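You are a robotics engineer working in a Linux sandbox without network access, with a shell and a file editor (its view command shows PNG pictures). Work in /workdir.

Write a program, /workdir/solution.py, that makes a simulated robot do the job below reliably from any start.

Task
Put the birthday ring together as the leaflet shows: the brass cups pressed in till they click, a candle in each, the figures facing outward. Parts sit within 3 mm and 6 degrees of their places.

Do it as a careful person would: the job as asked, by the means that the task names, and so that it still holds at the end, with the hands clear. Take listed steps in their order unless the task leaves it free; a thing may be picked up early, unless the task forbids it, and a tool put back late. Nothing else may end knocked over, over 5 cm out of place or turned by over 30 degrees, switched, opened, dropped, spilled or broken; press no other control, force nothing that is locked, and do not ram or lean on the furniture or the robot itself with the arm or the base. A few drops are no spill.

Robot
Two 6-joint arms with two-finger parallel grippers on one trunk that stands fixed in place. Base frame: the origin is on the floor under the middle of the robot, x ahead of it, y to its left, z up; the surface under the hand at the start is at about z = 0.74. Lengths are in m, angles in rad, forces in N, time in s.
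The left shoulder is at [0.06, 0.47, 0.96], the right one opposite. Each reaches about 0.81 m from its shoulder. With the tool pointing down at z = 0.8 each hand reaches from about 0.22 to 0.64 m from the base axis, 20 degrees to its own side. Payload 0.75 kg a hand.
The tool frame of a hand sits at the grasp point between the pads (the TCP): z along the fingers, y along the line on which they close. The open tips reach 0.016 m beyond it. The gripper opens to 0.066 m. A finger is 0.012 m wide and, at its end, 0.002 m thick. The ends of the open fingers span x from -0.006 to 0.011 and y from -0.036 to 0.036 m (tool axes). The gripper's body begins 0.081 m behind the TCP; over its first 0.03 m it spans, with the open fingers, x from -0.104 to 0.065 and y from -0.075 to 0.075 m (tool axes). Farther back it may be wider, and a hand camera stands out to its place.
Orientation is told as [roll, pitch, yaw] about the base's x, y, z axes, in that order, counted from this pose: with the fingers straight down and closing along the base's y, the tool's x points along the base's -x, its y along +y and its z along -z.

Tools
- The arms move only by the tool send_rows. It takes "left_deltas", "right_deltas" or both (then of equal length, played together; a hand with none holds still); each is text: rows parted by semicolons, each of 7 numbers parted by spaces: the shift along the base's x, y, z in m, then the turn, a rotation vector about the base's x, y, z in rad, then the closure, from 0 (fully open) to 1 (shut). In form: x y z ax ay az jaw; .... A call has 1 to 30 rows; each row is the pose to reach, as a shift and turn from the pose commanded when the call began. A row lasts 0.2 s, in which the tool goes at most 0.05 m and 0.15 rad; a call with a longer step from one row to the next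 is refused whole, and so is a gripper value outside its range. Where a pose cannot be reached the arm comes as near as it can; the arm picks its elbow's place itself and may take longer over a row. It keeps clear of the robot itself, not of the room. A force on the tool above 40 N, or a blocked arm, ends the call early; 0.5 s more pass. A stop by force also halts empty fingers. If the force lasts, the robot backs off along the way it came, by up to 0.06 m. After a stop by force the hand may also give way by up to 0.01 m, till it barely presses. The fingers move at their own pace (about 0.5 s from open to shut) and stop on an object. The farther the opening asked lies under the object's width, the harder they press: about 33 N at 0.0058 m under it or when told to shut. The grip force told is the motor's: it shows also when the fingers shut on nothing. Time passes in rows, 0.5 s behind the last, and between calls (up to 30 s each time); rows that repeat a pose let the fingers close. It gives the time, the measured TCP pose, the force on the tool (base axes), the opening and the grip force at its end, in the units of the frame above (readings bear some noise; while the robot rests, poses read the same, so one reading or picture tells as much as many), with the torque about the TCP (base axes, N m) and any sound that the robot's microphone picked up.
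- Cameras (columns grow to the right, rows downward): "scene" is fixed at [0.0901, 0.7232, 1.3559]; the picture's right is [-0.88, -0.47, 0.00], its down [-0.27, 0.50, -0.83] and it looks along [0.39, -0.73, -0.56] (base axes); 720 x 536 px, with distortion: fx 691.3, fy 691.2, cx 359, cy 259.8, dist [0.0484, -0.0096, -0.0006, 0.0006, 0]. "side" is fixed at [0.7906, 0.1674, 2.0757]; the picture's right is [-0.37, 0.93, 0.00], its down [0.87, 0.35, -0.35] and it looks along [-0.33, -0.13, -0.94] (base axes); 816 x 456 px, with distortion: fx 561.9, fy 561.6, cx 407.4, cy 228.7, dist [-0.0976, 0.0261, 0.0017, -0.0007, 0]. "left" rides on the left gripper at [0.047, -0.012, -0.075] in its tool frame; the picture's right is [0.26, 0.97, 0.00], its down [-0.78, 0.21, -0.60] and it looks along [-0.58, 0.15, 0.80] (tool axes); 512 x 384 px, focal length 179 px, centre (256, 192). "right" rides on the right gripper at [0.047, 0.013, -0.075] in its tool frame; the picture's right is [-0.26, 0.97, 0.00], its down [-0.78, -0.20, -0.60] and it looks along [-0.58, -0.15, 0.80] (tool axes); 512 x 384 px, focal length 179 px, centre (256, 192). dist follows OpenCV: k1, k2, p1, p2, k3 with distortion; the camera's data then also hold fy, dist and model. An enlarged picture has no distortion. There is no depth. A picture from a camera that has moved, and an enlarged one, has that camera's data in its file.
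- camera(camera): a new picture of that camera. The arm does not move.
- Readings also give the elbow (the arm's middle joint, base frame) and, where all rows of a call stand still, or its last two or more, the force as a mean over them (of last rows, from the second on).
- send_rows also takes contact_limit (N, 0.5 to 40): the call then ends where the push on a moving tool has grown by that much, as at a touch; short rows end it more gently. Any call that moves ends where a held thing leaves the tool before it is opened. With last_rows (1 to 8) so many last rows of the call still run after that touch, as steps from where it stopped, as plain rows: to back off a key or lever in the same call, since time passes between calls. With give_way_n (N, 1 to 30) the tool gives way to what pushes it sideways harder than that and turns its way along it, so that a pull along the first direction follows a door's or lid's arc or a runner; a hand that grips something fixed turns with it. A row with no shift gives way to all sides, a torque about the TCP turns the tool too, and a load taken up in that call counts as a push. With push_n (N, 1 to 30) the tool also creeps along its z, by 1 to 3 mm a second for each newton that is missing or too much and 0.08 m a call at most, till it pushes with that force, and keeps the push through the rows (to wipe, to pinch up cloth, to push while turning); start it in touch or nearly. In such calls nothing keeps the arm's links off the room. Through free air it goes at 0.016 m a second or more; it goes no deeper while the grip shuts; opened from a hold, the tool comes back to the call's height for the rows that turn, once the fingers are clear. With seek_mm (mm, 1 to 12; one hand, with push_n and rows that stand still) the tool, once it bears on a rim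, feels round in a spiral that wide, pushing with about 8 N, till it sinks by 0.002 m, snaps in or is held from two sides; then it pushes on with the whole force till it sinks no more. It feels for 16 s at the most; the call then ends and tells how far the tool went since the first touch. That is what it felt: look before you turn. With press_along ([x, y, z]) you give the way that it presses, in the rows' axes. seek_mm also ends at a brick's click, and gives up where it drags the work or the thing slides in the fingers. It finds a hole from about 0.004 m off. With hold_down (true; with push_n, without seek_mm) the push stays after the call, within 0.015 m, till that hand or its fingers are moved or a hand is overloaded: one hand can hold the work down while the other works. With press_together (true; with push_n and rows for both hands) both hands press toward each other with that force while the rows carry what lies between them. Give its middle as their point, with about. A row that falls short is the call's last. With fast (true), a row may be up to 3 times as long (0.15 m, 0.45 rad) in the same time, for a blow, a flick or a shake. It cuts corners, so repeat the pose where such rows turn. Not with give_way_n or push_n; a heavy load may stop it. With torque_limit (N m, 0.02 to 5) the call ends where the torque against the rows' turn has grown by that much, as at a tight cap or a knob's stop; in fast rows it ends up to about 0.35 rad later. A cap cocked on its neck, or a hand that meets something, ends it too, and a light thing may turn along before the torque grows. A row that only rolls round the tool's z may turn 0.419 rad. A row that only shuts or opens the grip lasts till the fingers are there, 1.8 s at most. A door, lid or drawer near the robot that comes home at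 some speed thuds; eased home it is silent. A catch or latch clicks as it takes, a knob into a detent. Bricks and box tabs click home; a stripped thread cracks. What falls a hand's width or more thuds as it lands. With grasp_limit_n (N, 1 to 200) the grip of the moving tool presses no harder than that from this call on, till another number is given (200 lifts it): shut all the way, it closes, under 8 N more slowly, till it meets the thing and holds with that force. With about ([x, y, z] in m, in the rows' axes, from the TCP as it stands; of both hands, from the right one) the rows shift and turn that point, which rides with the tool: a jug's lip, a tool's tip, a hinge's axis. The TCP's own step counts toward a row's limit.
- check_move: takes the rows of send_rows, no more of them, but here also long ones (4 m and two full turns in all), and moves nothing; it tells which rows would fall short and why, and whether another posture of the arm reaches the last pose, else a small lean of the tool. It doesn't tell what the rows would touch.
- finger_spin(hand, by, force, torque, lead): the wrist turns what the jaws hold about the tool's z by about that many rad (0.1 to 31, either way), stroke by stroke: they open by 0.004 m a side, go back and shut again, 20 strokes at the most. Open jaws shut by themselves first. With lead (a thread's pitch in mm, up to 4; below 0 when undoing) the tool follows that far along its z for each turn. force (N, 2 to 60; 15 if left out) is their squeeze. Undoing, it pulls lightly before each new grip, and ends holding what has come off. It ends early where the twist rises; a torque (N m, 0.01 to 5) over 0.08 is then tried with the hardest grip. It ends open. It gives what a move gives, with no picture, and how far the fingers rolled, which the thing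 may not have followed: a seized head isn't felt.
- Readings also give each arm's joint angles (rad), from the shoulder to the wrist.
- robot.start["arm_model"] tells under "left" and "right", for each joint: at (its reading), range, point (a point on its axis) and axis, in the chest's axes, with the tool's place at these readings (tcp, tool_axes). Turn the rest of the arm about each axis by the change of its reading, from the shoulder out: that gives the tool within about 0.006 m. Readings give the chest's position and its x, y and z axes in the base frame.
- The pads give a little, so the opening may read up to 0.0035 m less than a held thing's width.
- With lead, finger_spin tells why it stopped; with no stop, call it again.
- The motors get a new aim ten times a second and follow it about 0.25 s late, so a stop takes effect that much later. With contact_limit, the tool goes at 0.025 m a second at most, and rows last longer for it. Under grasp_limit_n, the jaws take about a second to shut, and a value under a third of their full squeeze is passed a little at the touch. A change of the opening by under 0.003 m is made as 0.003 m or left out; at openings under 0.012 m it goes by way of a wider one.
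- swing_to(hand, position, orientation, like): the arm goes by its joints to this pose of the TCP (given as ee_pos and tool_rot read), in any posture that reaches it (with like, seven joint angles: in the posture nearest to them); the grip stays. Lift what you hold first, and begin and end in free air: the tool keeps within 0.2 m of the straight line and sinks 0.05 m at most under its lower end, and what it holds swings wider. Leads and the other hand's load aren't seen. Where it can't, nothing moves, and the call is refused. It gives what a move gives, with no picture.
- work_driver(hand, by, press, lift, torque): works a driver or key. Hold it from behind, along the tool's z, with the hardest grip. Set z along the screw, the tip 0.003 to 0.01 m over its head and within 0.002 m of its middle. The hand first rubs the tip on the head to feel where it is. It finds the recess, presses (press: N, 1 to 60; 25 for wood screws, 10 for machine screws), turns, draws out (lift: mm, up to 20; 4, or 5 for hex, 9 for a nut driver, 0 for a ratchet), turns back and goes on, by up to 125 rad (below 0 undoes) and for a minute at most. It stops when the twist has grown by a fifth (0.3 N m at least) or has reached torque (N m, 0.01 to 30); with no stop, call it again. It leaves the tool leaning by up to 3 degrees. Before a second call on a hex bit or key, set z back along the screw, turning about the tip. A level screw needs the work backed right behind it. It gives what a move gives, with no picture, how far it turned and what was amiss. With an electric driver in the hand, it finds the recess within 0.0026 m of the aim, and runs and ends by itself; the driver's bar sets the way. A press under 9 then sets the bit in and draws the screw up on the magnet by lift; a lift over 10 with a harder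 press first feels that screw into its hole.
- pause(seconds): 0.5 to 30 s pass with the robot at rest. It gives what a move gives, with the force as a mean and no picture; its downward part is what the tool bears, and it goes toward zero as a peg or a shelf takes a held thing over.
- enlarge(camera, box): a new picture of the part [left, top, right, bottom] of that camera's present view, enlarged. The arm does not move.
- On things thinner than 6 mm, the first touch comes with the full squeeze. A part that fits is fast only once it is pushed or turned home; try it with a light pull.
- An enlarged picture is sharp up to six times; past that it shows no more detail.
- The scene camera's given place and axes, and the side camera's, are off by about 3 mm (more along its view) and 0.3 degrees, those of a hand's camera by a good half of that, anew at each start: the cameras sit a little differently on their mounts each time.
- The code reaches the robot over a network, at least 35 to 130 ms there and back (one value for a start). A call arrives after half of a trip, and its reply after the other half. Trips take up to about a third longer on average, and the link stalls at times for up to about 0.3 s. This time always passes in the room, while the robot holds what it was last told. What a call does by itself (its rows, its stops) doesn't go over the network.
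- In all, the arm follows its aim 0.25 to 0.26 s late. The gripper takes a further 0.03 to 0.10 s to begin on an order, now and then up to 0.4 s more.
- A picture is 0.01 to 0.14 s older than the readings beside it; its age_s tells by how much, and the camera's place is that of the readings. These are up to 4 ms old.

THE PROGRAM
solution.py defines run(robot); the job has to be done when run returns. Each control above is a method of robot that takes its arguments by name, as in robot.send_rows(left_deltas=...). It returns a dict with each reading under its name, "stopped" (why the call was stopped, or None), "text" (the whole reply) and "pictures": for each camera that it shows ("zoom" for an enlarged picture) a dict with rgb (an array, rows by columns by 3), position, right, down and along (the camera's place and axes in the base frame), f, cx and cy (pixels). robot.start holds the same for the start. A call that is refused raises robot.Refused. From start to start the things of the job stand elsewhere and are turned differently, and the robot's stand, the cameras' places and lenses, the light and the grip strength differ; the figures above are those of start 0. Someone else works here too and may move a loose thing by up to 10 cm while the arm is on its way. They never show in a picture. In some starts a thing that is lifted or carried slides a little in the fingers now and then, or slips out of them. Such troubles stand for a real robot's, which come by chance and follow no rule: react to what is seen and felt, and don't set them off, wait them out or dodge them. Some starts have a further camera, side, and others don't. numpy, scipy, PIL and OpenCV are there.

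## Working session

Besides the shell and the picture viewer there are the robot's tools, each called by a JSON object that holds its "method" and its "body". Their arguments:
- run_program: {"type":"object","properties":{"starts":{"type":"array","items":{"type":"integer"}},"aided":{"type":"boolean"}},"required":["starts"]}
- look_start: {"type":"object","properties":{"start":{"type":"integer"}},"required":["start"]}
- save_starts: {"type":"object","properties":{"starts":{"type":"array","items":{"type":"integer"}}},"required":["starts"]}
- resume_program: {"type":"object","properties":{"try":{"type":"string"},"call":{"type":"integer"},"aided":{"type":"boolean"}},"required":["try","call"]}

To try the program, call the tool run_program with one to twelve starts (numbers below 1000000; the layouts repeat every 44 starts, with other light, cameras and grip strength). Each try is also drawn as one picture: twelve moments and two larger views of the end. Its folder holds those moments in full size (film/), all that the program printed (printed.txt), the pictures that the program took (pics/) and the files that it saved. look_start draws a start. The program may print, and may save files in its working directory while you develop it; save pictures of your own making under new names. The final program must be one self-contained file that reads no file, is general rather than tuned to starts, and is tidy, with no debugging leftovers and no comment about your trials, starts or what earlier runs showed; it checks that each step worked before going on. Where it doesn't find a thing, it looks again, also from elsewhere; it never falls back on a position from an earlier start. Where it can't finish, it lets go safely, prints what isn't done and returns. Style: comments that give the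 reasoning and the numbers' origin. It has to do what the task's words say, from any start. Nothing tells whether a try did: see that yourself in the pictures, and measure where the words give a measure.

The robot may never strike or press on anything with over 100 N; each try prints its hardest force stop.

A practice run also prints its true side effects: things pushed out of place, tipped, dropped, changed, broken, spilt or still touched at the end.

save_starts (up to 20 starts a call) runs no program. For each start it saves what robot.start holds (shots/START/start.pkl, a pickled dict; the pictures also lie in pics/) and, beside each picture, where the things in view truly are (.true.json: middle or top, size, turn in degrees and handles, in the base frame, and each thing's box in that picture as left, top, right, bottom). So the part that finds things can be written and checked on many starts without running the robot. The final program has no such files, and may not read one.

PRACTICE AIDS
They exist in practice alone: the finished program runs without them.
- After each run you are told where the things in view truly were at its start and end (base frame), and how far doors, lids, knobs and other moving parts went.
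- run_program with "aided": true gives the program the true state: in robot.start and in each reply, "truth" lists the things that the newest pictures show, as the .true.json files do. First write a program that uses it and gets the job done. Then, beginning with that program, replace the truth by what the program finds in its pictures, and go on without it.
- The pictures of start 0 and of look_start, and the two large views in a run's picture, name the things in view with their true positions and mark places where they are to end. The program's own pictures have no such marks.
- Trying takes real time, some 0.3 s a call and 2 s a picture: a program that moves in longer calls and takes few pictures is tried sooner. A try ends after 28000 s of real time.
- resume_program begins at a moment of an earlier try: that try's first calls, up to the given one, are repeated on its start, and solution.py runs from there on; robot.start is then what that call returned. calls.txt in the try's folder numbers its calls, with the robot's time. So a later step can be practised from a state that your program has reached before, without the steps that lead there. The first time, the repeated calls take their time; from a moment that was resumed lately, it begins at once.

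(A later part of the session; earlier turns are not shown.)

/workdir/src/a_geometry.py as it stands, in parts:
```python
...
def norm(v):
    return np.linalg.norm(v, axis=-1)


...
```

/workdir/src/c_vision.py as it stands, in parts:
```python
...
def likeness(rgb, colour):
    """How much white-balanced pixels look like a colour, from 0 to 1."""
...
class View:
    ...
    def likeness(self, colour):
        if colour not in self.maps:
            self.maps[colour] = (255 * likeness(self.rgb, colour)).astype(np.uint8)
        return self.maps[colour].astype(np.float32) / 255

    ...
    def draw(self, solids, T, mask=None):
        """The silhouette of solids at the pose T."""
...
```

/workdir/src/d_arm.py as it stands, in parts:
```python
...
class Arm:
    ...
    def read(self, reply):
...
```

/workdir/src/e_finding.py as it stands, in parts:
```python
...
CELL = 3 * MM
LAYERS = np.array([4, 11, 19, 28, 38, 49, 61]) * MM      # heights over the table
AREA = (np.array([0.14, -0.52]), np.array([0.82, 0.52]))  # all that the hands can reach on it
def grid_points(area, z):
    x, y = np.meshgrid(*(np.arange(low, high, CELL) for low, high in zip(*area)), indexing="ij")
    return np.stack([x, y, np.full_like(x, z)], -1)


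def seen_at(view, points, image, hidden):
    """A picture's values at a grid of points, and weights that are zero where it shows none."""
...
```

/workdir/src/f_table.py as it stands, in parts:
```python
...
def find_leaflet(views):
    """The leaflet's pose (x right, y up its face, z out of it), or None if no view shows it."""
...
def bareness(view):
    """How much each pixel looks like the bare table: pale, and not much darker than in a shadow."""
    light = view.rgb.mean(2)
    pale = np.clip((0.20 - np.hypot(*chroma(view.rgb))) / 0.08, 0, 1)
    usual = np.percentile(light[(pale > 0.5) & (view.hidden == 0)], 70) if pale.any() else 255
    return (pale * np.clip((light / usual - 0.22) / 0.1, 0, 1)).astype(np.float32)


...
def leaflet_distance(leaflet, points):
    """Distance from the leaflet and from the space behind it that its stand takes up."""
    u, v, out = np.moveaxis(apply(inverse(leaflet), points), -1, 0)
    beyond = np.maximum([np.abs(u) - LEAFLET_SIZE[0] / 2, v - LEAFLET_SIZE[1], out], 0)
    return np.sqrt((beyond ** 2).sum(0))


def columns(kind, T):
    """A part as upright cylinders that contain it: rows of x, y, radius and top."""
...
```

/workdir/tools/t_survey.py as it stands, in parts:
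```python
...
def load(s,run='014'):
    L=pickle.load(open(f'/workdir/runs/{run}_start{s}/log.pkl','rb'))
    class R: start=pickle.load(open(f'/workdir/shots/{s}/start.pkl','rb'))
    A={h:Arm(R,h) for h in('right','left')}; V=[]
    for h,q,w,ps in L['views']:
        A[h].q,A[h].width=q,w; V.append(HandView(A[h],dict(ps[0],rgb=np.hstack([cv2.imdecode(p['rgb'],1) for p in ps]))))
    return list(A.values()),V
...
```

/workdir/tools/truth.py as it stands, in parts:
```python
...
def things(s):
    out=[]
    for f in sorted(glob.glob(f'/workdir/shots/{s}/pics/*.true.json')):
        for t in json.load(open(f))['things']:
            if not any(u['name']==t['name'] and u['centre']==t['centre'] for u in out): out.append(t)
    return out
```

```bash
cd /workdir && cat src/d_arm.py src/f_table.py
```

```text
from c_vision import *


# ---------------------------------------------------------------- the arms
# Link lengths, joint ranges and the camera's mount are those of robot.start["arm_model"] and of
# the data sheet. The left arm is the mirror image of the right one.

UPPER_ARM, FOREARM, WRIST = 0.30585, 0.300, 0.1997
ELBOW_CRANK = 0.19595              # the upper arm's own bend
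MOUNT = pose(np.array([[-0.2560, -0.7758, -0.5767], [0.9667, -0.2055, -0.1527],
                       [0.0, -0.5966, 0.8025]]), (0.0472, 0.01245, -0.0755))
# Inside the joints' ranges, and clear of a straight elbow or wrist: with the elbow under 0.75 rad
# its friction alone reads as nearly the 40 N that stop a move.
LOWEST = np.array([-1.3, -1.0, 0.75, -2.2, 0.3, -2.98])
HIGHEST = np.array([2.0, 1.18, 2.7, 2.2, 2.14, 2.98])
# Friction keeps each joint this far behind its aim (rad), and the shoulder hangs under its aim.
DRAG = np.array([2.5, 19.0, 10.0, 2.5, 5.5, 4.0]) * 1e-3
SAG = np.array([0.0, 12.0, 3.0, 0.0, 1.0, 0.0]) * 1e-3


class Trouble(Exception):
    """A step did not go as planned; the text says how."""


class Arm:
    """One arm. Poses are true ones, as far as errors holds what its readings get wrong."""

    def __init__(self, robot, name):
        self.robot, self.name = robot, name
        self.side = 1 if name == "right" else -1
        self.shoulder = np.array([0.06, -0.47 * self.side, 0.96])
        mirror = np.diag([1.0, self.side, 1.0, 1.0])
        self.mount = mirror @ MOUNT @ np.diag([self.side, 1.0, 1.0, 1.0])
        self.calibrate(np.zeros(18))
        self.lag = {1: DRAG - SAG, -1: -DRAG - SAG}
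        self.white = np.ones(3, np.float32)
        self.jaw = 0.0
        self.read(robot.start)
        self.aim, self.aim_known = self.q, False

    def calibrate(self, errors):
        """Errors: six of the joints' zeros, six of the shoulder's pose, six of the camera's."""
        self.errors = errors
        self.base = nudged(pose(None, self.shoulder), errors[6:12]) @ pose(None, -self.shoulder)
        self.eye = nudged(self.mount, errors[12:])

    def reading(self, q):
        """The tool's pose that the robot reads, or is told, at these joint angles."""
        waist = rot_z(self.side * q[0])
        forearm = waist @ rot_y(q[1] + q[2])
        R = forearm @ rot_z(self.side * q[3]) @ rot_y(q[4]) @ rot_z(self.side * q[5])
        elbow = self.shoulder + waist @ rot_y(q[1] + ELBOW_CRANK)[:, 2] * UPPER_ARM
        return pose(R, elbow + forearm[:, 2] * FOREARM + R[:, 2] * WRIST)

    def angles(self, T):
        """The inverse of reading, with the elbow up; out of reach the elbow comes out straight."""
        x, y, z = T[:3, 3] - T[:3, 2] * WRIST - self.shoulder
        waist, out = np.arctan2(y, x), np.hypot(x, y)
        cosine = (out ** 2 + z ** 2 - UPPER_ARM ** 2 - FOREARM ** 2) / (2 * UPPER_ARM * FOREARM)
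        bend = np.arccos(min(max(cosine, -1), 1))
        rise = np.arctan2(out, z) - np.arctan2(FOREARM * np.sin(bend), UPPER_ARM + FOREARM * np.cos(bend))
        M = (rot_z(waist) @ rot_y(rise + bend)).T @ T[:3, :3]
        return np.array([self.side * waist, rise - ELBOW_CRANK, bend + ELBOW_CRANK,
                         self.side * np.arctan2(M[1, 2], M[0, 2]), np.arccos(min(max(M[2, 2], -1), 1)),
                         self.side * np.arctan2(M[2, 1], -M[2, 0])])

    def tool(self, q):
        return self.base @ self.reading(q + self.errors[:6])

    def joints(self, T):
        q = self.angles(inverse(self.base) @ T) - self.errors[:6]
        q[5] = wrap(q[5])
        return q

    def reaches(self, T, margin=0.0):
        q = self.joints(T)
        return bool((q >= LOWEST + margin).all() and (q <= HIGHEST - margin).all())

    @property
    def T(self):
        return self.tool(self.q)

    def read(self, reply):
        # The pose is told in finer steps than the joints are, so the joints are taken from it.
        roll, pitch, yaw = reply[self.name + "_tool_rot"]
        self.q = self.angles(pose(rot_z(yaw) @ rot_y(pitch) @ rot_x(roll) @ DOWN,
                                  reply[self.name + "_ee_pos"]))
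        self.width = reply[self.name + "_gripper_width"]
        self.force = np.array(reply[self.name + "_ft_force"])
        self.reply = reply

    def swing(self, q):
        """Aim at these joint angles in absolute terms, which rows, being relative, cannot do."""
        T = self.reading(q)
        R = T[:3, :3] @ DOWN
        angles = [np.arctan2(R[2, 1], R[2, 2]), -np.arcsin(R[2, 0]), np.arctan2(R[1, 0], R[0, 0])]
        self.read(self.robot.swing_to(hand=self.name, position=T[:3, 3].tolist(),
                                      orientation=[float(a) for a in angles],
                                      like=np.insert(q, 2, 0.0).tolist()))
        self.aim, self.aim_known = q, not self.reply["stopped"]

    def play(self, aims, **options):
        """Send the joints through these aims. Returns whether they ran without a stop."""
        steps = []
        for aim in aims:
            last = steps[-1] if steps else self.aim
            step = difference(self.reading(aim), self.reading(last))
            count = int(max(norm(step[:3]) / 0.036, norm(step[3:]) / 0.12)) + 1
            steps += [last + (aim - last) * (i + 1) / count for i in range(count)]
        for first in range(0, len(steps), 24):
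            chunk, origin = steps[first:first + 24], self.reading(self.aim)
            rows = "; ".join(" ".join(f"{v:.5f}" for v in (*difference(self.reading(q), origin), self.jaw))
                             for q in chunk)
            self.read(self.robot.send_rows(**{self.name + "_deltas": rows}, **options))
            self.aim = chunk[-1]
            if self.reply["stopped"]:
                self.aim, self.aim_known = self.q, False
                return False
        return True

    def follow(self, path, learn=True, **options):
        """Move the joints along a path, aiming ahead of it by what their friction holds back."""
        path = np.array(path)
        moves = np.diff(np.vstack([self.q, path]), axis=0)
        ahead = self.aim - self.q
        way, travelled, aims = np.zeros(6), np.zeros(6), []
        for q, move in zip(path, moves):
            # A joint turns about only for more than the 1.5 mrad step of its encoder.
            travelled = np.where(move * travelled < 0, move, travelled + move)
            way = np.where(np.abs(travelled) > 1.2e-3, np.sign(travelled), way)
            lag = np.where(way > 0, self.lag[1], self.lag[-1])
            aims.append(np.where(way == 0, self.q + ahead, q + lag))
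        # The slack is taken up first, so that all joints set off together.
        way_out = np.sign(path[min(2, len(path) - 1)] - self.q) * (way != 0)
        slack = np.where(way_out == 0, ahead, np.where(way_out > 0, self.lag[1], self.lag[-1]))
        done = self.play([self.q + slack] + aims, **options)
        if done and learn:
            for sign, lag in self.lag.items():
                seen = np.clip(self.aim - self.q, sign * DRAG - SAG - 2 * DRAG - 0.01,
                               sign * DRAG - SAG + 2 * DRAG + 0.01)
                lag += np.where(way == sign, 0.6 * (seen - lag), 0)
        return done

    def glide(self, T, step=0.02, **options):
        """Move the tool in a straight line."""
        start = self.T
        whole = difference(T, start)
        count = int(max(norm(whole[:3]) / step, norm(whole[3:]) / 0.1)) + 1
        path = [self.joints(nudged(start, whole * (i + 1) / count)) for i in range(count)]
        return self.follow(path, **options)

    def sweep(self, q):
        """Move all joints evenly to these angles."""
        count = int(max(np.abs(q - self.q)[:3].max() / 0.05, np.abs(q - self.q)[3:].max() / 0.09)) + 1
        return self.follow([self.q + (q - self.q) * (i + 1) / count for i in range(count)])

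    def set_jaw(self, width, **options):
        self.jaw = float(np.clip(1 - width / OPEN, 0, 1))
        return self.play([self.aim], **options)

    def picture(self, box=None):
        if box is None:
            return self.robot.camera(camera=self.name)["pictures"][self.name]
        return self.robot.enlarge(camera=self.name, box=[int(v) for v in box])["pictures"]["zoom"]

    def wide_picture(self):
        """The upper half of the camera's view, which the fingers leave free, at twice the size."""
        left, right = self.picture((0, 0, 256, 192)), self.picture((256, 0, 512, 192))
        return dict(left, rgb=np.hstack([left["rgb"], right["rgb"]]))


class HandView(View):
    """A picture from a hand's camera, in which the fingers hide their part."""

    def __init__(self, arm, picture):
        super().__init__(picture, arm.white)
        self.arm, self.q, self.width = arm, arm.q, arm.width
        self.place()

    def place(self):
        """Put the camera where the arm's calibration has it."""
        tool = self.arm.tool(self.q)
        self.T = tool @ self.arm.eye
        fingers = self.draw(finger_solids(self.width), tool)
        self.hidden = cv2.dilate(fingers, np.ones((2 * int(self.f / 90) + 1,) * 2, np.uint8))

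    @property
    def tool(self):
        """The tool's pose that goes with the camera's, which a fit may have corrected."""
        return self.T @ inverse(self.arm.eye)


def tool_axes(yaw, lean=0.0, toward=0.0):
    """Fingers down with the camera behind them as seen along yaw, then leant to point toward."""
    return turn(lean * np.array([np.sin(toward), -np.cos(toward), 0])) @ rot_z(yaw) @ DOWN
from e_finding import *


# ---------------------------------------------------------------- what else is on the table

LEAFLET_SIZE = np.array([420, 305]) * MM     # A3 on a stand that leans back by 30 degrees
LEAFLET_AXES = rot_y(30 * DEG) @ np.array([[0, 0, -1], [-1, 0, 0], [0, 1, 0.0]])
# Patches of plain colour in its drawings: mm right of its middle and up from the table.
LEAFLET_SPOTS = {"blue": [(-178, 222), (-153, 232), (-130, 230), (88, 76), (101, 78)],
                 "green": [(-81, 228), (-74, 208), (71, 48), (76, 35), (-135, 45)],
                 "yellow": [(45, 206), (75, 211), (88, 25), (112, 28), (-100, 23)],
                 "red": [(175, 240), (181, 222), (124, 58), (118, 70), (-70, 52)]}


def find_leaflet(views):
    """The leaflet's pose (x right, y up its face, z out of it), or None if no view shows it."""
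    def match(places):
        score = 0.0
        for colour, spots in LEAFLET_SPOTS.items():
            x, y, z = (np.array(spots) * MM @ LEAFLET_AXES[:, :2].T).T
            c, s = np.cos(places[:, 2:]), np.sin(places[:, 2:])
            points = np.stack([places[:, :1] + c * x - s * y, places[:, 1:2] + s * x + c * y,
                               TABLE + z + 0 * c], -1)
            seen = [seen_at(view, points, view.likeness(colour), view.hidden) for view in views]
            score += (sum(like * weight for like, weight in seen)
                      / (sum(weight for _, weight in seen) + 0.02)).mean(1)
        return score / len(LEAFLET_SPOTS)

    place, span = np.array([0.65, 0.0, 0.0]), np.array([0.15, 0.3, 12 * DEG])
    for steps in (np.array([8 * MM, 8 * MM, 4 * DEG]), np.array([2 * MM, 2 * MM, 0.7 * DEG])):
        axes = [np.arange(-reach, reach + step / 2, step) for reach, step in zip(span, steps)]
        places = place + np.stack(np.meshgrid(*axes), -1).reshape(-1, 3)
        score = match(places)
        place, span = places[score > 0.95 * score.max()].mean(0), 1.5 * steps
    return flat(*place) @ pose(LEAFLET_AXES) if score.max() > 0.4 else None


def bareness(view):
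    """How much each pixel looks like the bare table: pale, and not much darker than in a shadow."""
    light = view.rgb.mean(2)
    pale = np.clip((0.20 - np.hypot(*chroma(view.rgb))) / 0.08, 0, 1)
    usual = np.percentile(light[(pale > 0.5) & (view.hidden == 0)], 70) if pale.any() else 255
    return (pale * np.clip((light / usual - 0.22) / 0.1, 0, 1)).astype(np.float32)


class Table:
    """Where the table top is bare, and how high the racks and other people's things stand on it."""

    def __init__(self, views, parts):
        self.leaflet = find_leaflet(views)
        self.cells = grid_points(AREA, TABLE)[..., :2]
        points = np.concatenate([grid_points(AREA, TABLE + z) for z in LAYERS])
        total = weights = 0.0
        for view in views:
            hidden = view.hidden.copy()
            for kind, T in parts:
                hidden |= cv2.dilate(view.draw(SOLIDS[kind], T), np.ones((7, 7), np.uint8))
            bare, weight = seen_at(view, points, bareness(view), hidden)
            total, weights = total + bare * np.sqrt(weight), weights + np.sqrt(weight)
        share = ((total + 0.01) / (weights + 0.01)).reshape(len(LAYERS), *self.cells.shape[:2])

        # The floor shows along the map's near border; thin dark lines, like the joint to the
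        # next table, must not tie other things to it.
        covered = share[0] < 0.6
        labels, _ = ndimage.label(ndimage.binary_opening(np.pad(covered, 2, "edge"), np.ones((4, 4)))[2:-2, 2:-2])
        floor = np.isin(labels, labels[0][labels[0] > 0])
        # Space is empty where some of the views see the table through it.
        filled = np.logical_and.accumulate(np.r_[[covered], share[1:] < 0.15]) & ~floor
        layers = filled.sum(0) * ndimage.binary_opening(filled[0], np.ones((2, 2)))
        self.heights = np.r_[0, LAYERS[1:], 0.25][layers]      # past the top layer nothing is known
        seen = weights.reshape(share.shape)[0] > 0.05
        under_parts = np.zeros_like(covered)
        for kind, T in parts:
            for x, y, radius, _ in columns(kind, T):
                under_parts |= norm(self.cells - [x, y]) < radius + 12 * MM
        self.bare = ((~covered & seen) | (under_parts & (layers == 0))) & ~floor
        if self.leaflet is not None:
            behind = leaflet_distance(self.leaflet, grid_points(AREA, TABLE + 5 * MM)) < 3 * MM
            self.bare &= ~behind
            self.heights[behind] = 0
        self.room = ndimage.distance_transform_edt(np.pad(self.bare, 1))[1:-1, 1:-1] * CELL
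        rim = self.heights > ndimage.minimum_filter(self.heights, 3)
        rim[::2, ::2] |= self.heights[::2, ::2] > 0
        self.columns = np.c_[self.cells[rim], np.full(rim.sum(), CELL / 2), TABLE + self.heights[rim]]

    def room_at(self, places):
        """The radius of the bare patch round each of these places."""
        index = np.clip(np.rint((places - AREA[0]) / CELL).astype(int), 0, np.array(self.room.shape) - 1)
        return self.room[index[..., 0], index[..., 1]]


def leaflet_distance(leaflet, points):
    """Distance from the leaflet and from the space behind it that its stand takes up."""
    u, v, out = np.moveaxis(apply(inverse(leaflet), points), -1, 0)
    beyond = np.maximum([np.abs(u) - LEAFLET_SIZE[0] / 2, v - LEAFLET_SIZE[1], out], 0)
    return np.sqrt((beyond ** 2).sum(0))


def columns(kind, T):
    """A part as upright cylinders that contain it: rows of x, y, radius and top."""
    if kind in QUARTERS:
        angle = np.linspace(-42, 42, 13) * DEG
        spine = np.vstack([np.c_[r * np.sin(angle), r * np.cos(angle) - 82, 0 * angle + 18]
                           for r in (69, 82, 95)] + [[64.3, -30.4, 18]])
        return np.insert(apply(T, spine * MM), 2, 9.5 * MM, axis=1)
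    if kind in FIGURES and T[2, 2] > 0.9:
        half, top = corners(kind).max(0)[::2]
        spine = apply(T, [(x, 0, top) for x in np.linspace(-1, 1, 5) * (half - 5 * MM)] + [(0, 0, 17 * MM)])
        return np.insert(spine, 2, [7 * MM] * 5 + [11 * MM], axis=1)
    if abs(T[2, 2]) > 0.9:
        radius, top = corners(kind).max(0)[::2]
        ends = apply(T, np.outer([0, 0.5, 1], UP * top))
        return np.c_[ends[:, :2], [radius] * 3, np.maximum(ends[:, 2], ends[[0, 0, 2], 2])]
    # A lying part is covered by thin columns over its corners and its core.
    points = apply(T, np.vstack([corners(kind), CORES[kind]]))
    cells = np.unique(np.rint(points[:, :2] / (5 * MM)), axis=0) * 5 * MM
    return np.c_[cells, np.tile([6 * MM if kind == "candle" else 4 * MM, points[:, 2].max()], (len(cells), 1))]
```

```bash
cd /workdir && cat src/e_finding.py tools/t_survey.py tools/exp_survey.py tools/t_table.py tools/dbg.py
```

```text
from d_arm import *


# ---------------------------------------------------------------- finding the parts

CELL = 3 * MM
LAYERS = np.array([4, 11, 19, 28, 38, 49, 61]) * MM      # heights over the table
AREA = (np.array([0.14, -0.52]), np.array([0.82, 0.52]))  # all that the hands can reach on it


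def grid_points(area, z):
    x, y = np.meshgrid(*(np.arange(low, high, CELL) for low, high in zip(*area)), indexing="ij")
    return np.stack([x, y, np.full_like(x, z)], -1)


def seen_at(view, points, image, hidden):
    """A picture's values at a grid of points, and weights that are zero where it shows none."""
    pixels = view.project(points)
    depth = view.depth(points)
    shown = view.inside(pixels, 1) & (depth > 0.02) & (view.sample(pixels, hidden) == 0)
    # Pictures count by their sharpness, up to the half millimetre per pixel that is of use.
    return view.sample(pixels, image), shown * np.minimum(view.f / np.maximum(depth, 0.02) / 2000, 1) ** 2


def colour_volume(views, colour, area, layers, known=()):
    """How far the views agree on a colour in each cell of space; things known hide their part."""
    total = weights = 0.0
    for view in views:
        hidden = view.hidden.copy()
        for kind, T in known:
            hidden |= cv2.dilate(view.draw(SOLIDS[kind], T), np.ones((3, 3), np.uint8))
        points = np.concatenate([grid_points(area, TABLE + z) for z in layers])
        like, weight = seen_at(view, points, view.likeness(colour), hidden)
        total, weights = total + like * weight, weights + weight
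    # A cell that no picture shows speaks neither for the colour nor against it.
    volume = (total + 0.3 * 0.02) / (weights + 0.02)
    return volume.reshape(len(layers), -1, volume.shape[1])


def proposals(views, kind, area=AREA, known=(), least=0.45):
    """Poses of a part that are filled with its colour: for one place after another, the best few."""
    layers = LAYERS[1:2] if kind in QUARTERS else LAYERS
    volume = colour_volume(views, SOLIDS[kind][0].colour, area, layers, known)
    seeds = np.argwhere(volume.max(0) > 0.55)
    volume = np.pad(volume, ((0, 0), (30, 30), (30, 30)))
    options, ways, scores = [], [], []
    for way, rest in enumerate(resting_poses(kind)):
        standing = abs(rest[2, 2]) > 0.9 and kind not in QUARTERS
        for yaw in range(0, 360 if not standing else 180 if kind in FIGURES else 1, 10):
            T = pose(rot_z(yaw * DEG)) @ rest
            core = apply(T, CORES[kind])
            middle = np.zeros(2) if kind in QUARTERS else core[:, :2].mean(0)
            cells = seeds[:, None] + 30 + np.rint((core[:, :2] - middle) / CELL).astype(int)
            layer = np.abs(core[:, 2:] - TABLE - layers).argmin(1)
            scores.append(volume[layer, cells[..., 0], cells[..., 1]].mean(1))
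            options.append(shifted(T, np.r_[-middle, 0]))
            ways.append(way)
    scores = np.array(scores)
    apart = 70 * MM if kind in QUARTERS else 30 * MM if kind in FIGURES else 20 * MM
    while scores.size and scores.max() > least:
        near = norm(seeds - seeds[scores.max(0).argmax()]) * CELL < apart
        best, chosen = scores[:, near].max(1), []
        for i in np.argsort(-best):
            alike = [options[j] for j in chosen if ways[j] == ways[i]]
            if (best[i] > 0.75 * best.max() and len(alike) < 2
                    and all(norm(difference(options[i], T)[3:]) > 35 * DEG for T in alike)):
                chosen.append(i)
        # Where a pose fits over a patch of cells, the patch's middle is taken.
        places = [area[0] + seeds[near][scores[i, near] > best[i] - 0.03].mean(0) * CELL for i in chosen]
        yield best.max(), [shifted(options[i], np.r_[place, 0]) for i, place in zip(chosen, places)]
        scores[:, near] = 0


def resting_body(kind, T, shift=5 * MM, yaw=15 * DEG):
    """A body for a part that rests on the table, where only a candle has room to lean."""
    standing = abs(T[2, 2]) > 0.9
    rise, tip = (0.2 * MM, 0.1 * DEG) if standing and kind != "candle" else (2 * MM, 2 * DEG)
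    sunk = 15 * MM if standing and kind == "candle" else -1.0
    return Body(kind, T, spread([shift, shift, rise], [tip, tip, yaw]), sunk)


def showing(views, kind, T, most=5):
    """The views that show a part best."""
    def worth(view):
        core = apply(T, CORES[kind])
        pixels = view.project(core)
        share = np.mean(view.inside(pixels, 2) & ~view.lookup(view.hidden, pixels) & (view.depth(core) > 0.02))
        return share ** 2 * view.f / norm(core.mean(0) - view.T[:3, 3]) * (share > 0.3)

    return [view for view in sorted(views, key=worth, reverse=True)[:most] if worth(view) > 0]


def find(views, kind, area=AREA, known=(), tries=30):
    """Parts of a kind that the views show, as fitted bodies, the surest first."""
    found = []
    for _, (colour_score, poses) in zip(range(tries), proposals(views, kind, area, known)):
        bodies = [resting_body(kind, T) for T in poses]
        chosen = showing(views, kind, poses[0])
        if not chosen:
            continue
        for body in bodies:
            reach = 4 * MM * max(view.f / view.depth(body.T[:3, 3]) for view in chosen)
            fit(chosen, [body], None, known, (max(reach, 5), max(reach / 2, 4), 3))
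        best = max(bodies, key=lambda body: body.score)
        best.colour_score = colour_score
        found.append(best)
    return sorted(found, key=lambda body: -body.score * body.colour_score)


# ---------------------------------------------------------------- calibrating the arms
# The hands lie some degrees from where they are read, mostly through the joints' zeros. Seeing
# the same parts from many postures gives those zeros, and the parts' places along with them.

ERROR_SPREAD = np.r_[0.025, 0.010, 0.010, 0.055, 0.055, 0.055, [4 * MM] * 3, [0.005] * 3,
                     [0.7 * MM] * 3, [0.004] * 3]


def camera_shift(views):
    """How far a camera sits from its nominal place, from where it sees the open fingertips."""
    shifts = []
    for view in views:
        view.T, view.hidden = view.arm.mount, np.zeros_like(view.hidden)
        tips = Body("fingertips", np.eye(4), spread(2.5 * MM, 1e-4))
        fit([view], [tips], reaches=(24, 12, 6, 3))
        shifts.append((tips.matched, -tips.T[:3, 3]))
    shifts.sort(key=lambda item: -item[0])
    return np.median([shift for _, shift in shifts[:len(shifts) // 2 + 1]], 0)


class Sighting:
    """A part's pose as one picture alone has it, and how well that picture tells it."""

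    def __init__(self, view, index, body, information):
        self.view, self.index, self.camera, self.T = view, index, view.T, body.T
        sight = body.T[:3, 3] - view.T[:3, 3]
        # A blurred outline seems a little too large or small, which spoils the distance of small
        # parts; the readings themselves are good to half a millimetre and a tenth of a degree.
        blur = np.r_[sight * (0.004 if body.kind in QUARTERS else 0.05), np.zeros(3)]
        noise = np.diag(np.r_[[0.7 * MM] * 3, [0.003] * 3] ** 2)
        self.information = np.linalg.inv(np.linalg.inv(information) + np.outer(blur, blur) + noise)


def sighting(view, index, kind, T, others, slack):
    """Fit a part to one picture, from a pose that may be off by slack; None if it does not fit."""
    tip = 0.1 if kind in QUARTERS else 0.03
    body = Body(kind, T, spread(2 * slack, [tip, tip, 0.15]), resting_body(kind, T).sunk)
    reach = slack * view.f / view.depth(T[:3, 3])
    H = fit([view], [body], None, others, [r for r in (reach, reach * 0.6, reach * 0.3) if r > 4] + [4, 3])
    if body.score > 0.6 and body.matched > (40 if kind in QUARTERS else 12):
        return Sighting(view, index, body, H[6:, 6:] - 0.9 * body.prior)
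    return None


def adjust(arms, sightings, parts, centres):
    """Solve for the arms' errors, which scatter about centres, and the poses of parts."""
    base = 18 * len(arms)
    for round_ in range(8):
        size = base + 6 * len(parts)
        H, g = np.zeros((size, size)), np.zeros(size)
        for i, arm in enumerate(arms):
            k = slice(18 * i, 18 * i + 18)
            H[k, k], g[k] = np.diag(ERROR_SPREAD ** -2), (centres[i] - arm.errors) / ERROR_SPREAD ** 2
        for i, part in enumerate(parts):
            k = slice(base + 6 * i, base + 6 * i + 6)
            H[k, k], g[k] = part.prior, -part.prior @ difference(part.T, part.before)
        slopes = {view: camera_slopes(view) for view in {s.view for s in sightings}}
        for s in sightings:
            camera, slope = slopes[s.view]
            T = parts[s.index].T
            miss = difference(s.camera @ inverse(camera) @ T, s.T)
            moved = np.vstack([slope[:3] + cross(slope[3:].T, T[:3, 3] - camera[:3, 3]).T, slope[3:]])
            J = np.c_[-moved, np.eye(6)]
            # The first rounds forgive much; the later ones leave out what does not agree.
            W = s.information / (1 + miss @ s.information @ miss / (9 * 4.0 ** max(4 - round_, 0)))
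            k = np.r_[18 * arms.index(s.view.arm) + np.arange(18), base + 6 * s.index + np.arange(6)]
            H[np.ix_(k, k)] += J.T @ W @ J
            g[k] -= J.T @ W @ miss
        step = np.linalg.solve(H, g)
        for i, arm in enumerate(arms):
            arm.calibrate(arm.errors + step[18 * i:18 * i + 18])
        for i, part in enumerate(parts):
            part.T = nudged(part.T, step[base + 6 * i:base + 6 * i + 6])
    return np.linalg.inv(H)


def camera_slopes(view):
    """A view's camera pose, and how it changes with each of its arm's errors."""
    arm, errors = view.arm, view.arm.errors
    poses = []
    for step in np.vstack([np.eye(18) * 1e-5, np.zeros(18)]):
        arm.calibrate(errors + step)
        poses.append(arm.tool(view.q) @ arm.eye)
    return poses[-1], np.array([difference(T, poses[-1]) for T in poses[:-1]]).T / 1e-5


def first_sightings(views):
    """The quarters as each picture alone shows them, before the arms are calibrated."""
    sightings = []
    for view in views:
        for index, kind in enumerate(QUARTERS):
            for _, (_, poses) in zip(range(2), proposals([view], kind, least=0.65)):
                sightings.append(sighting(view, index, kind, poses[0], (), 12 * MM))
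    return [s for s in sightings if s is not None]
from dbg import *
from e_finding import *
from truth import things
def load(s,run='014'):
    L=pickle.load(open(f'/workdir/runs/{run}_start{s}/log.pkl','rb'))
    class R: start=pickle.load(open(f'/workdir/shots/{s}/start.pkl','rb'))
    A={h:Arm(R,h) for h in('right','left')}; V=[]
    for h,q,w,ps in L['views']:
        A[h].q,A[h].width=q,w; V.append(HandView(A[h],dict(ps[0],rgb=np.hstack([cv2.imdecode(p['rgb'],1) for p in ps]))))
    return list(A.values()),V
def calib(arms,V,say=print):
    t=time.time(); centres=[]
    for a in arms:
        own=[v for v in V if v.arm is a]; a.white=np.median([table_white(v.raw) for v in own],0)
        for v in own: v.balance(a.white)
        e=np.zeros(18); e[12:15]=camera_shift(own); a.calibrate(e); centres.append(e)
        for v in own: v.place()
    S=first_sightings(V); say('first',[[sum(s.index==i and s.view.arm is a for s in S) for i in range(4)] for a in arms],round(time.time()-t,1))
    parts=[]
    for i,k in enumerate(QUARTERS):
        own=[s.T for s in S if s.index==i]; T=min(own,key=lambda T:sum(min(norm(T[:2,3]-U[:2,3]),.06) for U in own)); T=flat(*T[:2,3],yaw_of(T))
        parts.append(resting_body(k,T,0.1,1))
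    for slack in (None,6*MM,3*MM):
        if slack:
            S=[sighting(v,i,p.kind,p.T,[(o.kind,o.T) for o in parts if o is not p],slack) for i,p in enumerate(parts) for v in showing(V,p.kind,p.T,20)]; n=len(S); S=[s for s in S if s]
        C=adjust(arms,S,parts,centres)
        for v in V: v.place()
        say(len(S),slack and n,*[a.errors[:9]*1000 for a in arms],round(time.time()-t,1))
    return parts,centres
if __name__=='__main__':
  np.set_printoptions(precision=1)
  for s in map(int,sys.argv[1:]):
    arms,V=load(s); parts,c=calib(arms,V); TB=truth_bodies(things(s))
    print(s,'eye',[x[12:15]*1000 for x in c],[a.errors[12:15]*1000 for a in arms],'err',*[difference(p.T,T)[[0,1,5]]*1000 for p,(k,T) in zip(parts,TB)])
def loadcal(s):
    arms,V=load(s); E,W,P,G,c=pickle.load(open(f'/tmp/cal{s}.pkl','rb'))
    for a,e,w in zip(arms,E,W): a.calibrate(e); a.white=w
    for v in V: v.balance(v.arm.white); v.place()
    return arms,V,list(zip(QUARTERS,P)),[(k,G@T) for k,T in truth_bodies(things(s))]
import sys,pickle; sys.path[:0]=['/workdir/src']
from d_arm import *
SURVEY=[(0.27,-0.22,0,0,0),(0.45,-0.30,-90,0,0),(0.47,-0.20,20,10,30),(0.66,-0.32,0,25,0),(0.48,-0.14,90,10,0),(0.50,0.14,150,35,60),(0.30,0.10,30,25,80),(0.42,0.02,-60,20,70),(0.74,-0.05,10,50,20)]
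def pack(p): return dict(p,rgb=cv2.imencode('.png',p['rgb'])[1])
def spot(a,x,y,yaw,lean,to):
    R=tool_axes(yaw*DEG*a.side,lean*DEG,to*DEG*a.side); return pose(R,np.array([x,y*a.side,TABLE])-R[:,2]*0.29/-R[2,2]-R[:,0]*0.025)
def run(robot):
    A=[Arm(robot,h) for h in('right','left')]; L=dict(truth=robot.start.get('truth'),views=[])
    park={a:a.joints(pose(DOWN,(0.29,-0.45*a.side,1.08))) for a in A}
    for a in A: a.swing(park[a])
    for a in A:
        for s in SURVEY:
            if not a.sweep(a.joints(spot(a,*s))): print('stop',s)
            L['views'].append((a.name,a.q,a.width,[pack(a.picture(b)) for b in((0,0,256,192),(256,0,512,192))]))
        a.sweep(park[a])
    pickle.dump(L,open('log.pkl','wb'))
from t_survey import *
from f_table import *
import os
np.set_printoptions(precision=3)
def picture(tb,known):
    im=np.zeros(tb.bare.shape+(3,),np.uint8); im[tb.bare]=200; h=tb.heights
    im[h>0]=np.c_[np.clip(h[h>0]*4000,0,255),0*h[h>0]+60,255-np.clip(h[h>0]*4000,0,255)]; im[h>.1]=(255,0,255)
    im=cv2.resize(im,None,fx=2,fy=2,interpolation=0)
    for k,T in known:
        for x,y,r,t in columns(k,T): c=((np.array([x,y])-AREA[0])/CELL*2+.5); cv2.circle(im,(int(c[1]),int(c[0])),int(r/CELL*2),(0,140,0),1)
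    return im[::-1,::-1].copy()
if __name__=='__main__':
  ims=[]
  for s in map(int,sys.argv[1:]):
    arms,V,known,TB=loadcal(s)
    if os.path.exists(f'/tmp/known{s}.pkl'): known=pickle.load(open(f'/tmp/known{s}.pkl','rb'))
    else:
        for k in ('five','heart','flower','cup','candle'):
            F=find(V,k,known=known); known+=[(k,b.T) for b in F[:COUNTS[k]]]; print(k,[(int(b.colour_score*100),int(b.score*100)) for b in F[COUNTS[k]-1:COUNTS[k]+1]],end=' ')
        pickle.dump(known,open(f'/tmp/known{s}.pkl','wb'))
    t=time.time(); tb=Table(V,known); print(s,tb.leaflet[:2,3],round(np.arctan2(tb.leaflet[0,0],-tb.leaflet[1,0]),3),len(tb.columns),round(time.time()-t,1)); ims.append(picture(tb,known)); pickle.dump(tb,open(f'/tmp/table{s}.pkl','wb'))
  mont(ims,'/tmp/a.png',3,520)
import sys; sys.path[:0]=['/workdir/src','/workdir/tools']
from c_vision import *
import pickle,glob,time,json
from mont import mont
np.set_printoptions(precision=2,suppress=True,linewidth=200)
def overlay(view,items,scale=1):
    im=cv2.resize(view.raw,None,fx=scale,fy=scale,interpolation=cv2.INTER_CUBIC) if scale!=1 else view.raw.copy()
    for it in items:
        b=it if isinstance(it,Body) else Body(it[0],it[1],None)
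        for pts,n,c in outline_points(view,b,view.hidden,4.0/scale):
            for u in (view.project(pts)+0.5)*scale-0.5: cv2.circle(im,(int(round(u[0])),int(round(u[1]))),0 if scale==1 else 1,(0,255,255) if c!='blue' else (255,255,0),-1)
    return im
def truth_bodies(truth):
    out=[];qi=0
    for t in truth:
        n=t['name'];c=t['centre'];T=flat(c[0],c[1],t['yaw']*DEG)
        if 'quarter' in n: out.append((QUARTERS[qi],T@pose(None,(0,0.0088,0)))); qi+=1
        elif 'cup' in n: out.append(('cup',T))
        elif 'candle' in n: out.append(('candle',shifted(T,UP*0.005)))
        else: out.append((n.split()[0],T))
    return out
```

View /workdir/start0/pics/000_scene.png

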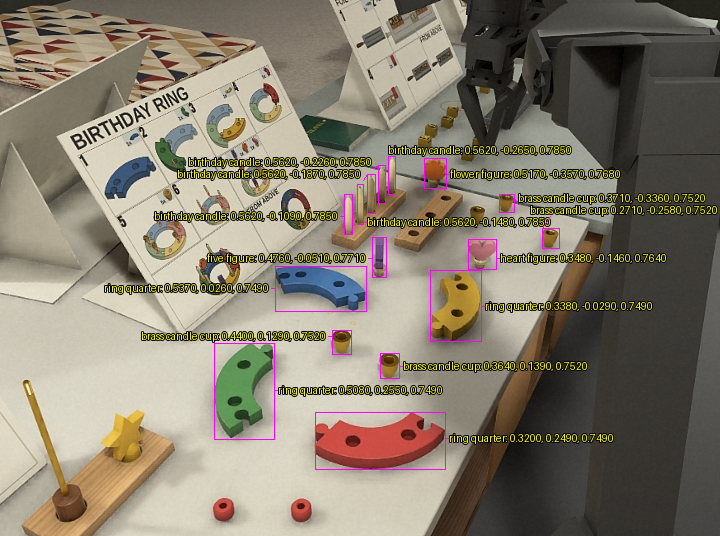

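```bash
cd /workdir && cat tools/truth.py tools/mont.py && python -c "
import sys; sys.path[:0]=['tools']
from truth import things
for t in things(0): print({k:t[k] for k in t if k not in('box',)})
" | cut -c1-220; ls runs/014_start0 runs/014_start0/pics | head -30
```

```text
import json,glob
def things(s):
    out=[]
    for f in sorted(glob.glob(f'/workdir/shots/{s}/pics/*.true.json')):
        for t in json.load(open(f))['things']:
            if not any(u['name']==t['name'] and u['centre']==t['centre'] for u in out): out.append(t)
    return out
import sys
from PIL import Image, ImageDraw
def mont(files,out,cols=2,w=720,labels=None):
    ims=[Image.open(f).convert('RGB') if isinstance(f,str) else (f if isinstance(f,Image.Image) else Image.fromarray(f)) for f in files]
    ims=[im.resize((w,int(im.size[1]*w/im.size[0])),Image.LANCZOS) if im.size[0]!=w else im.copy() for im in ims]
    h=max(im.size[1] for im in ims)
    rows=(len(ims)+cols-1)//cols
    W=Image.new('RGB',(cols*w,rows*h))
    for k,im in enumerate(ims):
        t=labels[k] if labels else (files[k].split('/')[-1] if isinstance(files[k],str) else str(k))
        ImageDraw.Draw(im).text((4,4),t,fill=(255,0,255))
        W.paste(im,((k%cols)*w,(k//cols)*h))
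    W.save(out)
if __name__=='__main__':
    mont(sys.argv[4:],sys.argv[1],int(sys.argv[2]),int(sys.argv[3]))
{'name': 'ring quarter', 'centre': [0.537, 0.026, 0.749], 'size': [0.148, 0.062, 0.018], 'yaw': -174.0, 'tilt': 0, 'foot_top_z': [0.74, 0.758]}
{'name': 'ring quarter', 'centre': [0.508, 0.255, 0.749], 'size': [0.148, 0.062, 0.018], 'yaw': -63.0, 'tilt': 0, 'foot_top_z': [0.74, 0.758]}
{'name': 'ring quarter', 'centre': [0.338, -0.029, 0.749], 'size': [0.148, 0.062, 0.018], 'yaw': 105.0, 'tilt': 0, 'foot_top_z': [0.74, 0.758]}
{'name': 'ring quarter', 'centre': [0.32, 0.249, 0.749], 'size': [0.148, 0.062, 0.018], 'yaw': 37.0, 'tilt': 0, 'foot_top_z': [0.74, 0.758]}
{'name': 'birthday candle', 'centre': [0.562, -0.109, 0.785], 'size': [0.012, 0.012, 0.08], 'yaw': 180.0, 'tilt': 0, 'foot_top_z': [0.745, 0.825]}
{'name': 'birthday candle', 'centre': [0.562, -0.148, 0.785], 'size': [0.012, 0.012, 0.08], 'yaw': 180.0, 'tilt': 0, 'foot_top_z': [0.745, 0.825]}
{'name': 'birthday candle', 'centre': [0.562, -0.187, 0.785], 'size': [0.012, 0.012, 0.08], 'yaw': 180.0, 'tilt': 0, 'foot_top_z': [0.745, 0.825]}
{'name': 'birthday candle', 'centre': [0.562, -0.226, 0.785], 'size': [0.012, 0.012, 0.08], 'yaw': 180.0, 'tilt': 0, 'foot_top_z': [0.745, 0.825]}
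{'name': 'birthday candle', 'centre': [0.562, -0.265, 0.785], 'size': [0.012, 0.012, 0.08], 'yaw': 180.0, 'tilt': 0, 'foot_top_z': [0.745, 0.825]}
{'name': 'heart figure', 'centre': [0.348, -0.146, 0.764], 'size': [0.042, 0.022, 0.048], 'yaw': 26.0, 'tilt': 0, 'foot_top_z': [0.74, 0.788]}
{'name': 'flower figure', 'centre': [0.517, -0.357, 0.768], 'size': [0.039, 0.022, 0.057], 'yaw': 3.0, 'tilt': 0, 'foot_top_z': [0.74, 0.797]}
{'name': 'five figure', 'centre': [0.476, -0.051, 0.771], 'size': [0.025, 0.022, 0.062], 'yaw': -64.0, 'tilt': 0, 'foot_top_z': [0.74, 0.802]}
{'name': 'brass candle cup', 'centre': [0.44, 0.129, 0.752], 'size': [0.025, 0.025, 0.025], 'yaw': 69.0, 'tilt': 0, 'foot_top_z': [0.74, 0.765]}
{'name': 'brass candle cup', 'centre': [0.364, 0.139, 0.752], 'size': [0.025, 0.025, 0.025], 'yaw': -6.0, 'tilt': 0, 'foot_top_z': [0.74, 0.765]}
{'name': 'brass candle cup', 'centre': [0.271, -0.258, 0.752], 'size': [0.025, 0.025, 0.025], 'yaw': 144.0, 'tilt': 0, 'foot_top_z': [0.74, 0.765]}
{'name': 'brass candle cup', 'centre': [0.371, -0.336, 0.752], 'size': [0.025, 0.025, 0.025], 'yaw': -170.0, 'tilt': 0, 'foot_top_z': [0.74, 0.765]}
runs/014_start0:
calls.txt
film
film.png
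log.pkl
pics
printed.txt
solution.py

runs/014_start0/pics:
000_left.json
000_left.png
000_right.json
000_right.png
000_scene.json
000_scene.png
000_side.json
000_side.png
005_zoom.json
005_zoom.png
006_zoom.json
006_zoom.png
010_zoom.json
010_zoom.png
011_zoom.json
011_zoom.png
014_zoom.json
014_zoom.png
015_zoom.json
015_zoom.png
```

```bash
cd /workdir && python - <<'E'
import re
s=open('src/f_table.py').read()
a=s.index('class Table:'); b=s.index('    def room_at')
s=s[:a]+'''class Table:
    """Where the table top is bare, and how high the racks and other people's things stand on it."""

    def __init__(self, views, parts):
        self.leaflet = find_leaflet(views)
        points = grid_points(AREA, TABLE + LAYERS[0])
        self.cells = points[..., :2]
        total, weights, clear = 0.01, 0.01, []
        for view in views:
            hidden = view.hidden.copy()
            for kind, T in parts:
                hidden |= cv2.dilate(view.draw(SOLIDS[kind], T), np.ones((7, 7), np.uint8))
            bare = bareness(view)
            clear.append(cv2.erode(bare * (hidden == 0), np.ones((5, 5))).astype(np.float32))
            bare, weight = seen_at(view, points, bare, hidden)
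            total, weights = total + bare * np.sqrt(weight), weights + np.sqrt(weight)
        covered = total / weights < 0.6

        # The floor shows along the map's near border; thin dark lines, like the joint to the
        # next table, must not tie other things to it.
        solid = ndimage.binary_opening(np.pad(covered, 2, "edge"), np.ones((4, 4)))[2:-2, 2:-2]
        labels, _ = ndimage.label(solid)
        floor = np.isin(labels, labels[0][labels[0] > 0])
        behind = np.zeros_like(floor)
        if self.leaflet is not None:
            behind = leaflet_distance(self.leaflet, points) < 3 * MM
        taken = ndimage.binary_opening(covered & ~floor & ~behind, np.ones((3, 3)))

        # Over a taken cell, space is empty from where one view sees something pale through it.
        steps = np.arange(6, 200, 4) * MM
        stacks = points[taken][:, None] * [1, 1, 0] + np.outer(TABLE + steps, UP)
        empty = np.zeros(stacks.shape[:2], bool)
        for view, image in zip(views, clear):
            bare, weight = seen_at(view, stacks, image, view.hidden)
            empty |= (bare > 0.7) & (weight > 0)
        empty[:, -1] = True
        self.heights = np.zeros(taken.shape)
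        self.heights[taken] = steps[empty.argmax(1)]

        under_parts = np.zeros_like(covered)
        for kind, T in parts:
            for x, y, radius, _ in columns(kind, T):
                under_parts |= norm(self.cells - [x, y]) < radius + 12 * MM
        self.bare = ((weights > 0.06) | under_parts) & ~taken & ~floor & ~behind
        self.room = ndimage.distance_transform_edt(np.pad(self.bare, 1))[1:-1, 1:-1] * CELL
        tops = ndimage.maximum_filter(self.heights, 2, origin=-1)[::2, ::2]
        self.columns = np.c_[self.cells[::2, ::2][tops > 0] + CELL / 2,
                             np.full((tops > 0).sum(), CELL), TABLE + tops[tops > 0]]

'''+s[b:]
open('src/f_table.py','w').write(s)
E
cd tools && rm -f /tmp/a.png && python t_table.py 0 8 10 18 24 41 && python - <<'E'
import sys; sys.path[:0]=['/workdir/src']
import pickle,numpy as np
from f_table import *
np.set_printoptions(linewidth=250)
for s in (0,24):
    tb=pickle.load(open(f'/tmp/table{s}.pkl','rb'))
    lab,n=ndimage.label(tb.heights>0)
    for i in range(1,n+1):
        m=lab==i
        if m.sum()>20: print(s,tb.cells[m].mean(0).round(2),m.sum(),np.percentile(tb.heights[m],[10,50,90,100]).round(3))
E
```

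```text
0 [ 0.631 -0.001] -0.008 1309 2.3
8 [0.578 0.08 ] 0.016 1377 2.0
10 [ 0.635 -0.025] 0.086 1297 2.2
18 [0.673 0.096] 0.07 1005 2.1
24 [ 0.687 -0.087] 0.014 1095 2.1
41 [0.631 0.204] 0.014 1262 2.0
0 [0.35 0.37] 59 [0.006 0.026 0.031 0.034]
0 [0.35 0.44] 65 [0.006 0.022 0.03  0.034]
0 [0.35 0.51] 36 [0.022 0.026 0.034 0.034]
0 [0.42 0.4 ] 45 [0.018 0.026 0.03  0.034]
0 [0.42 0.48] 54 [0.011 0.024 0.03  0.042]
0 [ 0.47 -0.23] 1111 [0.018 0.038 0.07  0.078]
0 [ 0.51 -0.5 ] 96 [0.01  0.026 0.044 0.05 ]
0 [0.55 0.44] 1166 [0.018 0.05  0.102 0.198]
0 [ 0.57 -0.19] 974 [0.014 0.038 0.09  0.114]
0 [ 0.61 -0.51] 79 [0.018 0.03  0.042 0.046]
0 [ 0.78 -0.46] 985 [0.018 0.042 0.062 0.07 ]
24 [0.4  0.32] 53 [0.007 0.026 0.03  0.034]
24 [0.4  0.39] 51 [0.014 0.026 0.03  0.034]
24 [0.4  0.47] 57 [0.012 0.022 0.03  0.034]
24 [0.47 0.36] 62 [0.006 0.022 0.03  0.03 ]
24 [0.47 0.43] 51 [0.014 0.026 0.03  0.034]
24 [ 0.53 -0.29] 1080 [0.018 0.042 0.07  0.086]
24 [0.61 0.39] 1258 [0.014 0.042 0.082 0.194]
24 [ 0.63 -0.25] 1011 [0.018 0.042 0.094 0.11 ]
24 [0.74 0.51] 84 [0.006 0.006 0.006 0.01 ]
24 [ 0.81 -0.49] 179 [0.042 0.054 0.062 0.066]
```

```bash
cd /workdir && python - <<'E'
s=open('src/f_table.py').read()
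s=s.replace('''            clear.append(cv2.erode(bare * (hidden == 0), np.ones((5, 5))).astype(np.float32))
''','''            low = np.maximum(bare, view.likeness("wood")) * (hidden == 0)
            clear.append(cv2.erode(low.astype(np.float32), np.ones((5, 5))))
''')
s=s.replace('''        # Over a taken cell, space is empty from where one view sees something pale through it.
        steps = np.arange(6, 200, 4) * MM
''','''        # The wooden racks are boards 20 mm thick. Above that, the space over a taken cell is
        # empty from where one view sees the table or a board through it.
        steps = np.arange(22, 200, 4) * MM
''')
open('src/f_table.py','w').write(s)
E
cd tools && rm -f /tmp/a.png && python t_table.py 0 1 7 24 29 37 && python - <<'E'
import sys; sys.path[:0]=['/workdir/src']
import pickle,numpy as np
from f_table import *
np.set_printoptions(linewidth=250)
for s in (0,24):
    tb=pickle.load(open(f'/tmp/table{s}.pkl','rb'))
    lab,n=ndimage.label(tb.heights>0)
    for i in range(1,n+1):
        m=lab==i
        if m.sum()>70: print(s,tb.cells[m].mean(0).round(2),m.sum(),np.percentile(tb.heights[m],[10,50,90,100]).round(3))
E
```

```text
0 [ 0.631 -0.001] -0.008 1309 2.2
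five [(99, 72)] heart [(99, 66)] flower [(97, 74), (49, 25)] cup [(84, 64), (99, 37)] candle [(99, 81), (65, 57)] 1 [ 0.636 -0.073] -0.022 1227 2.3
five [(98, 73)] heart [(98, 71), (55, 10)] flower [(98, 76), (48, 28)] cup [(92, 66), (99, 39)] candle [(99, 78), (63, 54)] 7 [ 0.675 -0.093] -0.02 1125 2.3
24 [ 0.687 -0.087] 0.014 1095 2.3
five [(98, 80)] heart [(99, 89), (52, 12)] flower [(99, 93), (51, 20)] cup [(93, 90), (95, 60)] candle [(98, 73), (57, 32)] 29 [ 0.591 -0.03 ] 0.035 1456 2.2
five [(99, 76)] heart [(99, 89), (48, 22)] flower [(99, 86), (48, 24)] cup [(86, 71), (97, 44)] candle [(96, 75), (56, 49)] 37 [ 0.584 -0.109] 0.009 1274 2.2
0 [ 0.47 -0.23] 1111 [0.022 0.022 0.022 0.022]
0 [ 0.51 -0.5 ] 96 [0.022 0.022 0.032 0.046]
0 [0.55 0.44] 1166 [0.022 0.022 0.046 0.086]
0 [ 0.57 -0.19] 974 [0.022 0.022 0.061 0.102]
0 [ 0.61 -0.51] 79 [0.022 0.026 0.042 0.046]
0 [ 0.78 -0.46] 985 [0.022 0.042 0.062 0.07 ]
24 [ 0.53 -0.29] 1080 [0.022 0.022 0.022 0.05 ]
24 [0.61 0.39] 1258 [0.022 0.022 0.042 0.194]
24 [ 0.63 -0.25] 1011 [0.022 0.022 0.046 0.102]
24 [0.74 0.51] 84 [0.022 0.022 0.026 0.034]
24 [ 0.81 -0.49] 179 [0.042 0.054 0.062 0.066]
```

```bash
cd /workdir && python - <<'E'
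s=open('src/f_table.py').read()
s=s.replace('''            hidden = view.hidden.copy()
            for kind, T in parts:
                hidden |= cv2.dilate(view.draw(SOLIDS[kind], T), np.ones((7, 7), np.uint8))
            bare = bareness(view)
            low = np.maximum(bare, view.likeness("wood")) * (hidden == 0)
            clear.append(cv2.erode(low.astype(np.float32), np.ones((5, 5))))
            bare, weight = seen_at(view, points, bare, hidden)
''','''            known = np.zeros_like(view.hidden)
            for kind, T in parts:
                known |= cv2.dilate(view.draw(SOLIDS[kind], T), np.ones((7, 7), np.uint8))
            bare = bareness(view)
            clear.append(cv2.erode(np.max([bare, view.likeness("wood"), known], 0), np.ones((5, 5))))
            bare, weight = seen_at(view, points, bare, view.hidden | known)
''').replace("sees the table or a board through it.","sees the table, a board or a known part through it.")
open('src/f_table.py','w').write(s)
E
cd tools && rm -f /tmp/a.png && python t_table.py 0 1 7 24 29 37 && python mont.py /tmp/b.png 2 780 ../shots/0/pics/000_side.png ../shots/8/pics/000_side.png && python mont.py /tmp/c.png 1 1560 /tmp/a.png /tmp/b.png && ls ../shots/8/pics
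```

```text
0 [ 0.631 -0.001] -0.008 1309 2.4
1 [ 0.636 -0.073] -0.022 1227 2.1
7 [ 0.675 -0.093] -0.02 1125 2.1
24 [ 0.687 -0.087] 0.014 1095 2.2
29 [ 0.591 -0.03 ] 0.035 1456 2.2
37 [ 0.584 -0.109] 0.009 1274 2.1
000_left.json
000_left.png
000_left.true.json
000_right.json
000_right.png
000_right.true.json
000_scene.json
000_scene.png
000_scene.true.json
000_side.json
000_side.png
000_side.true.json
```

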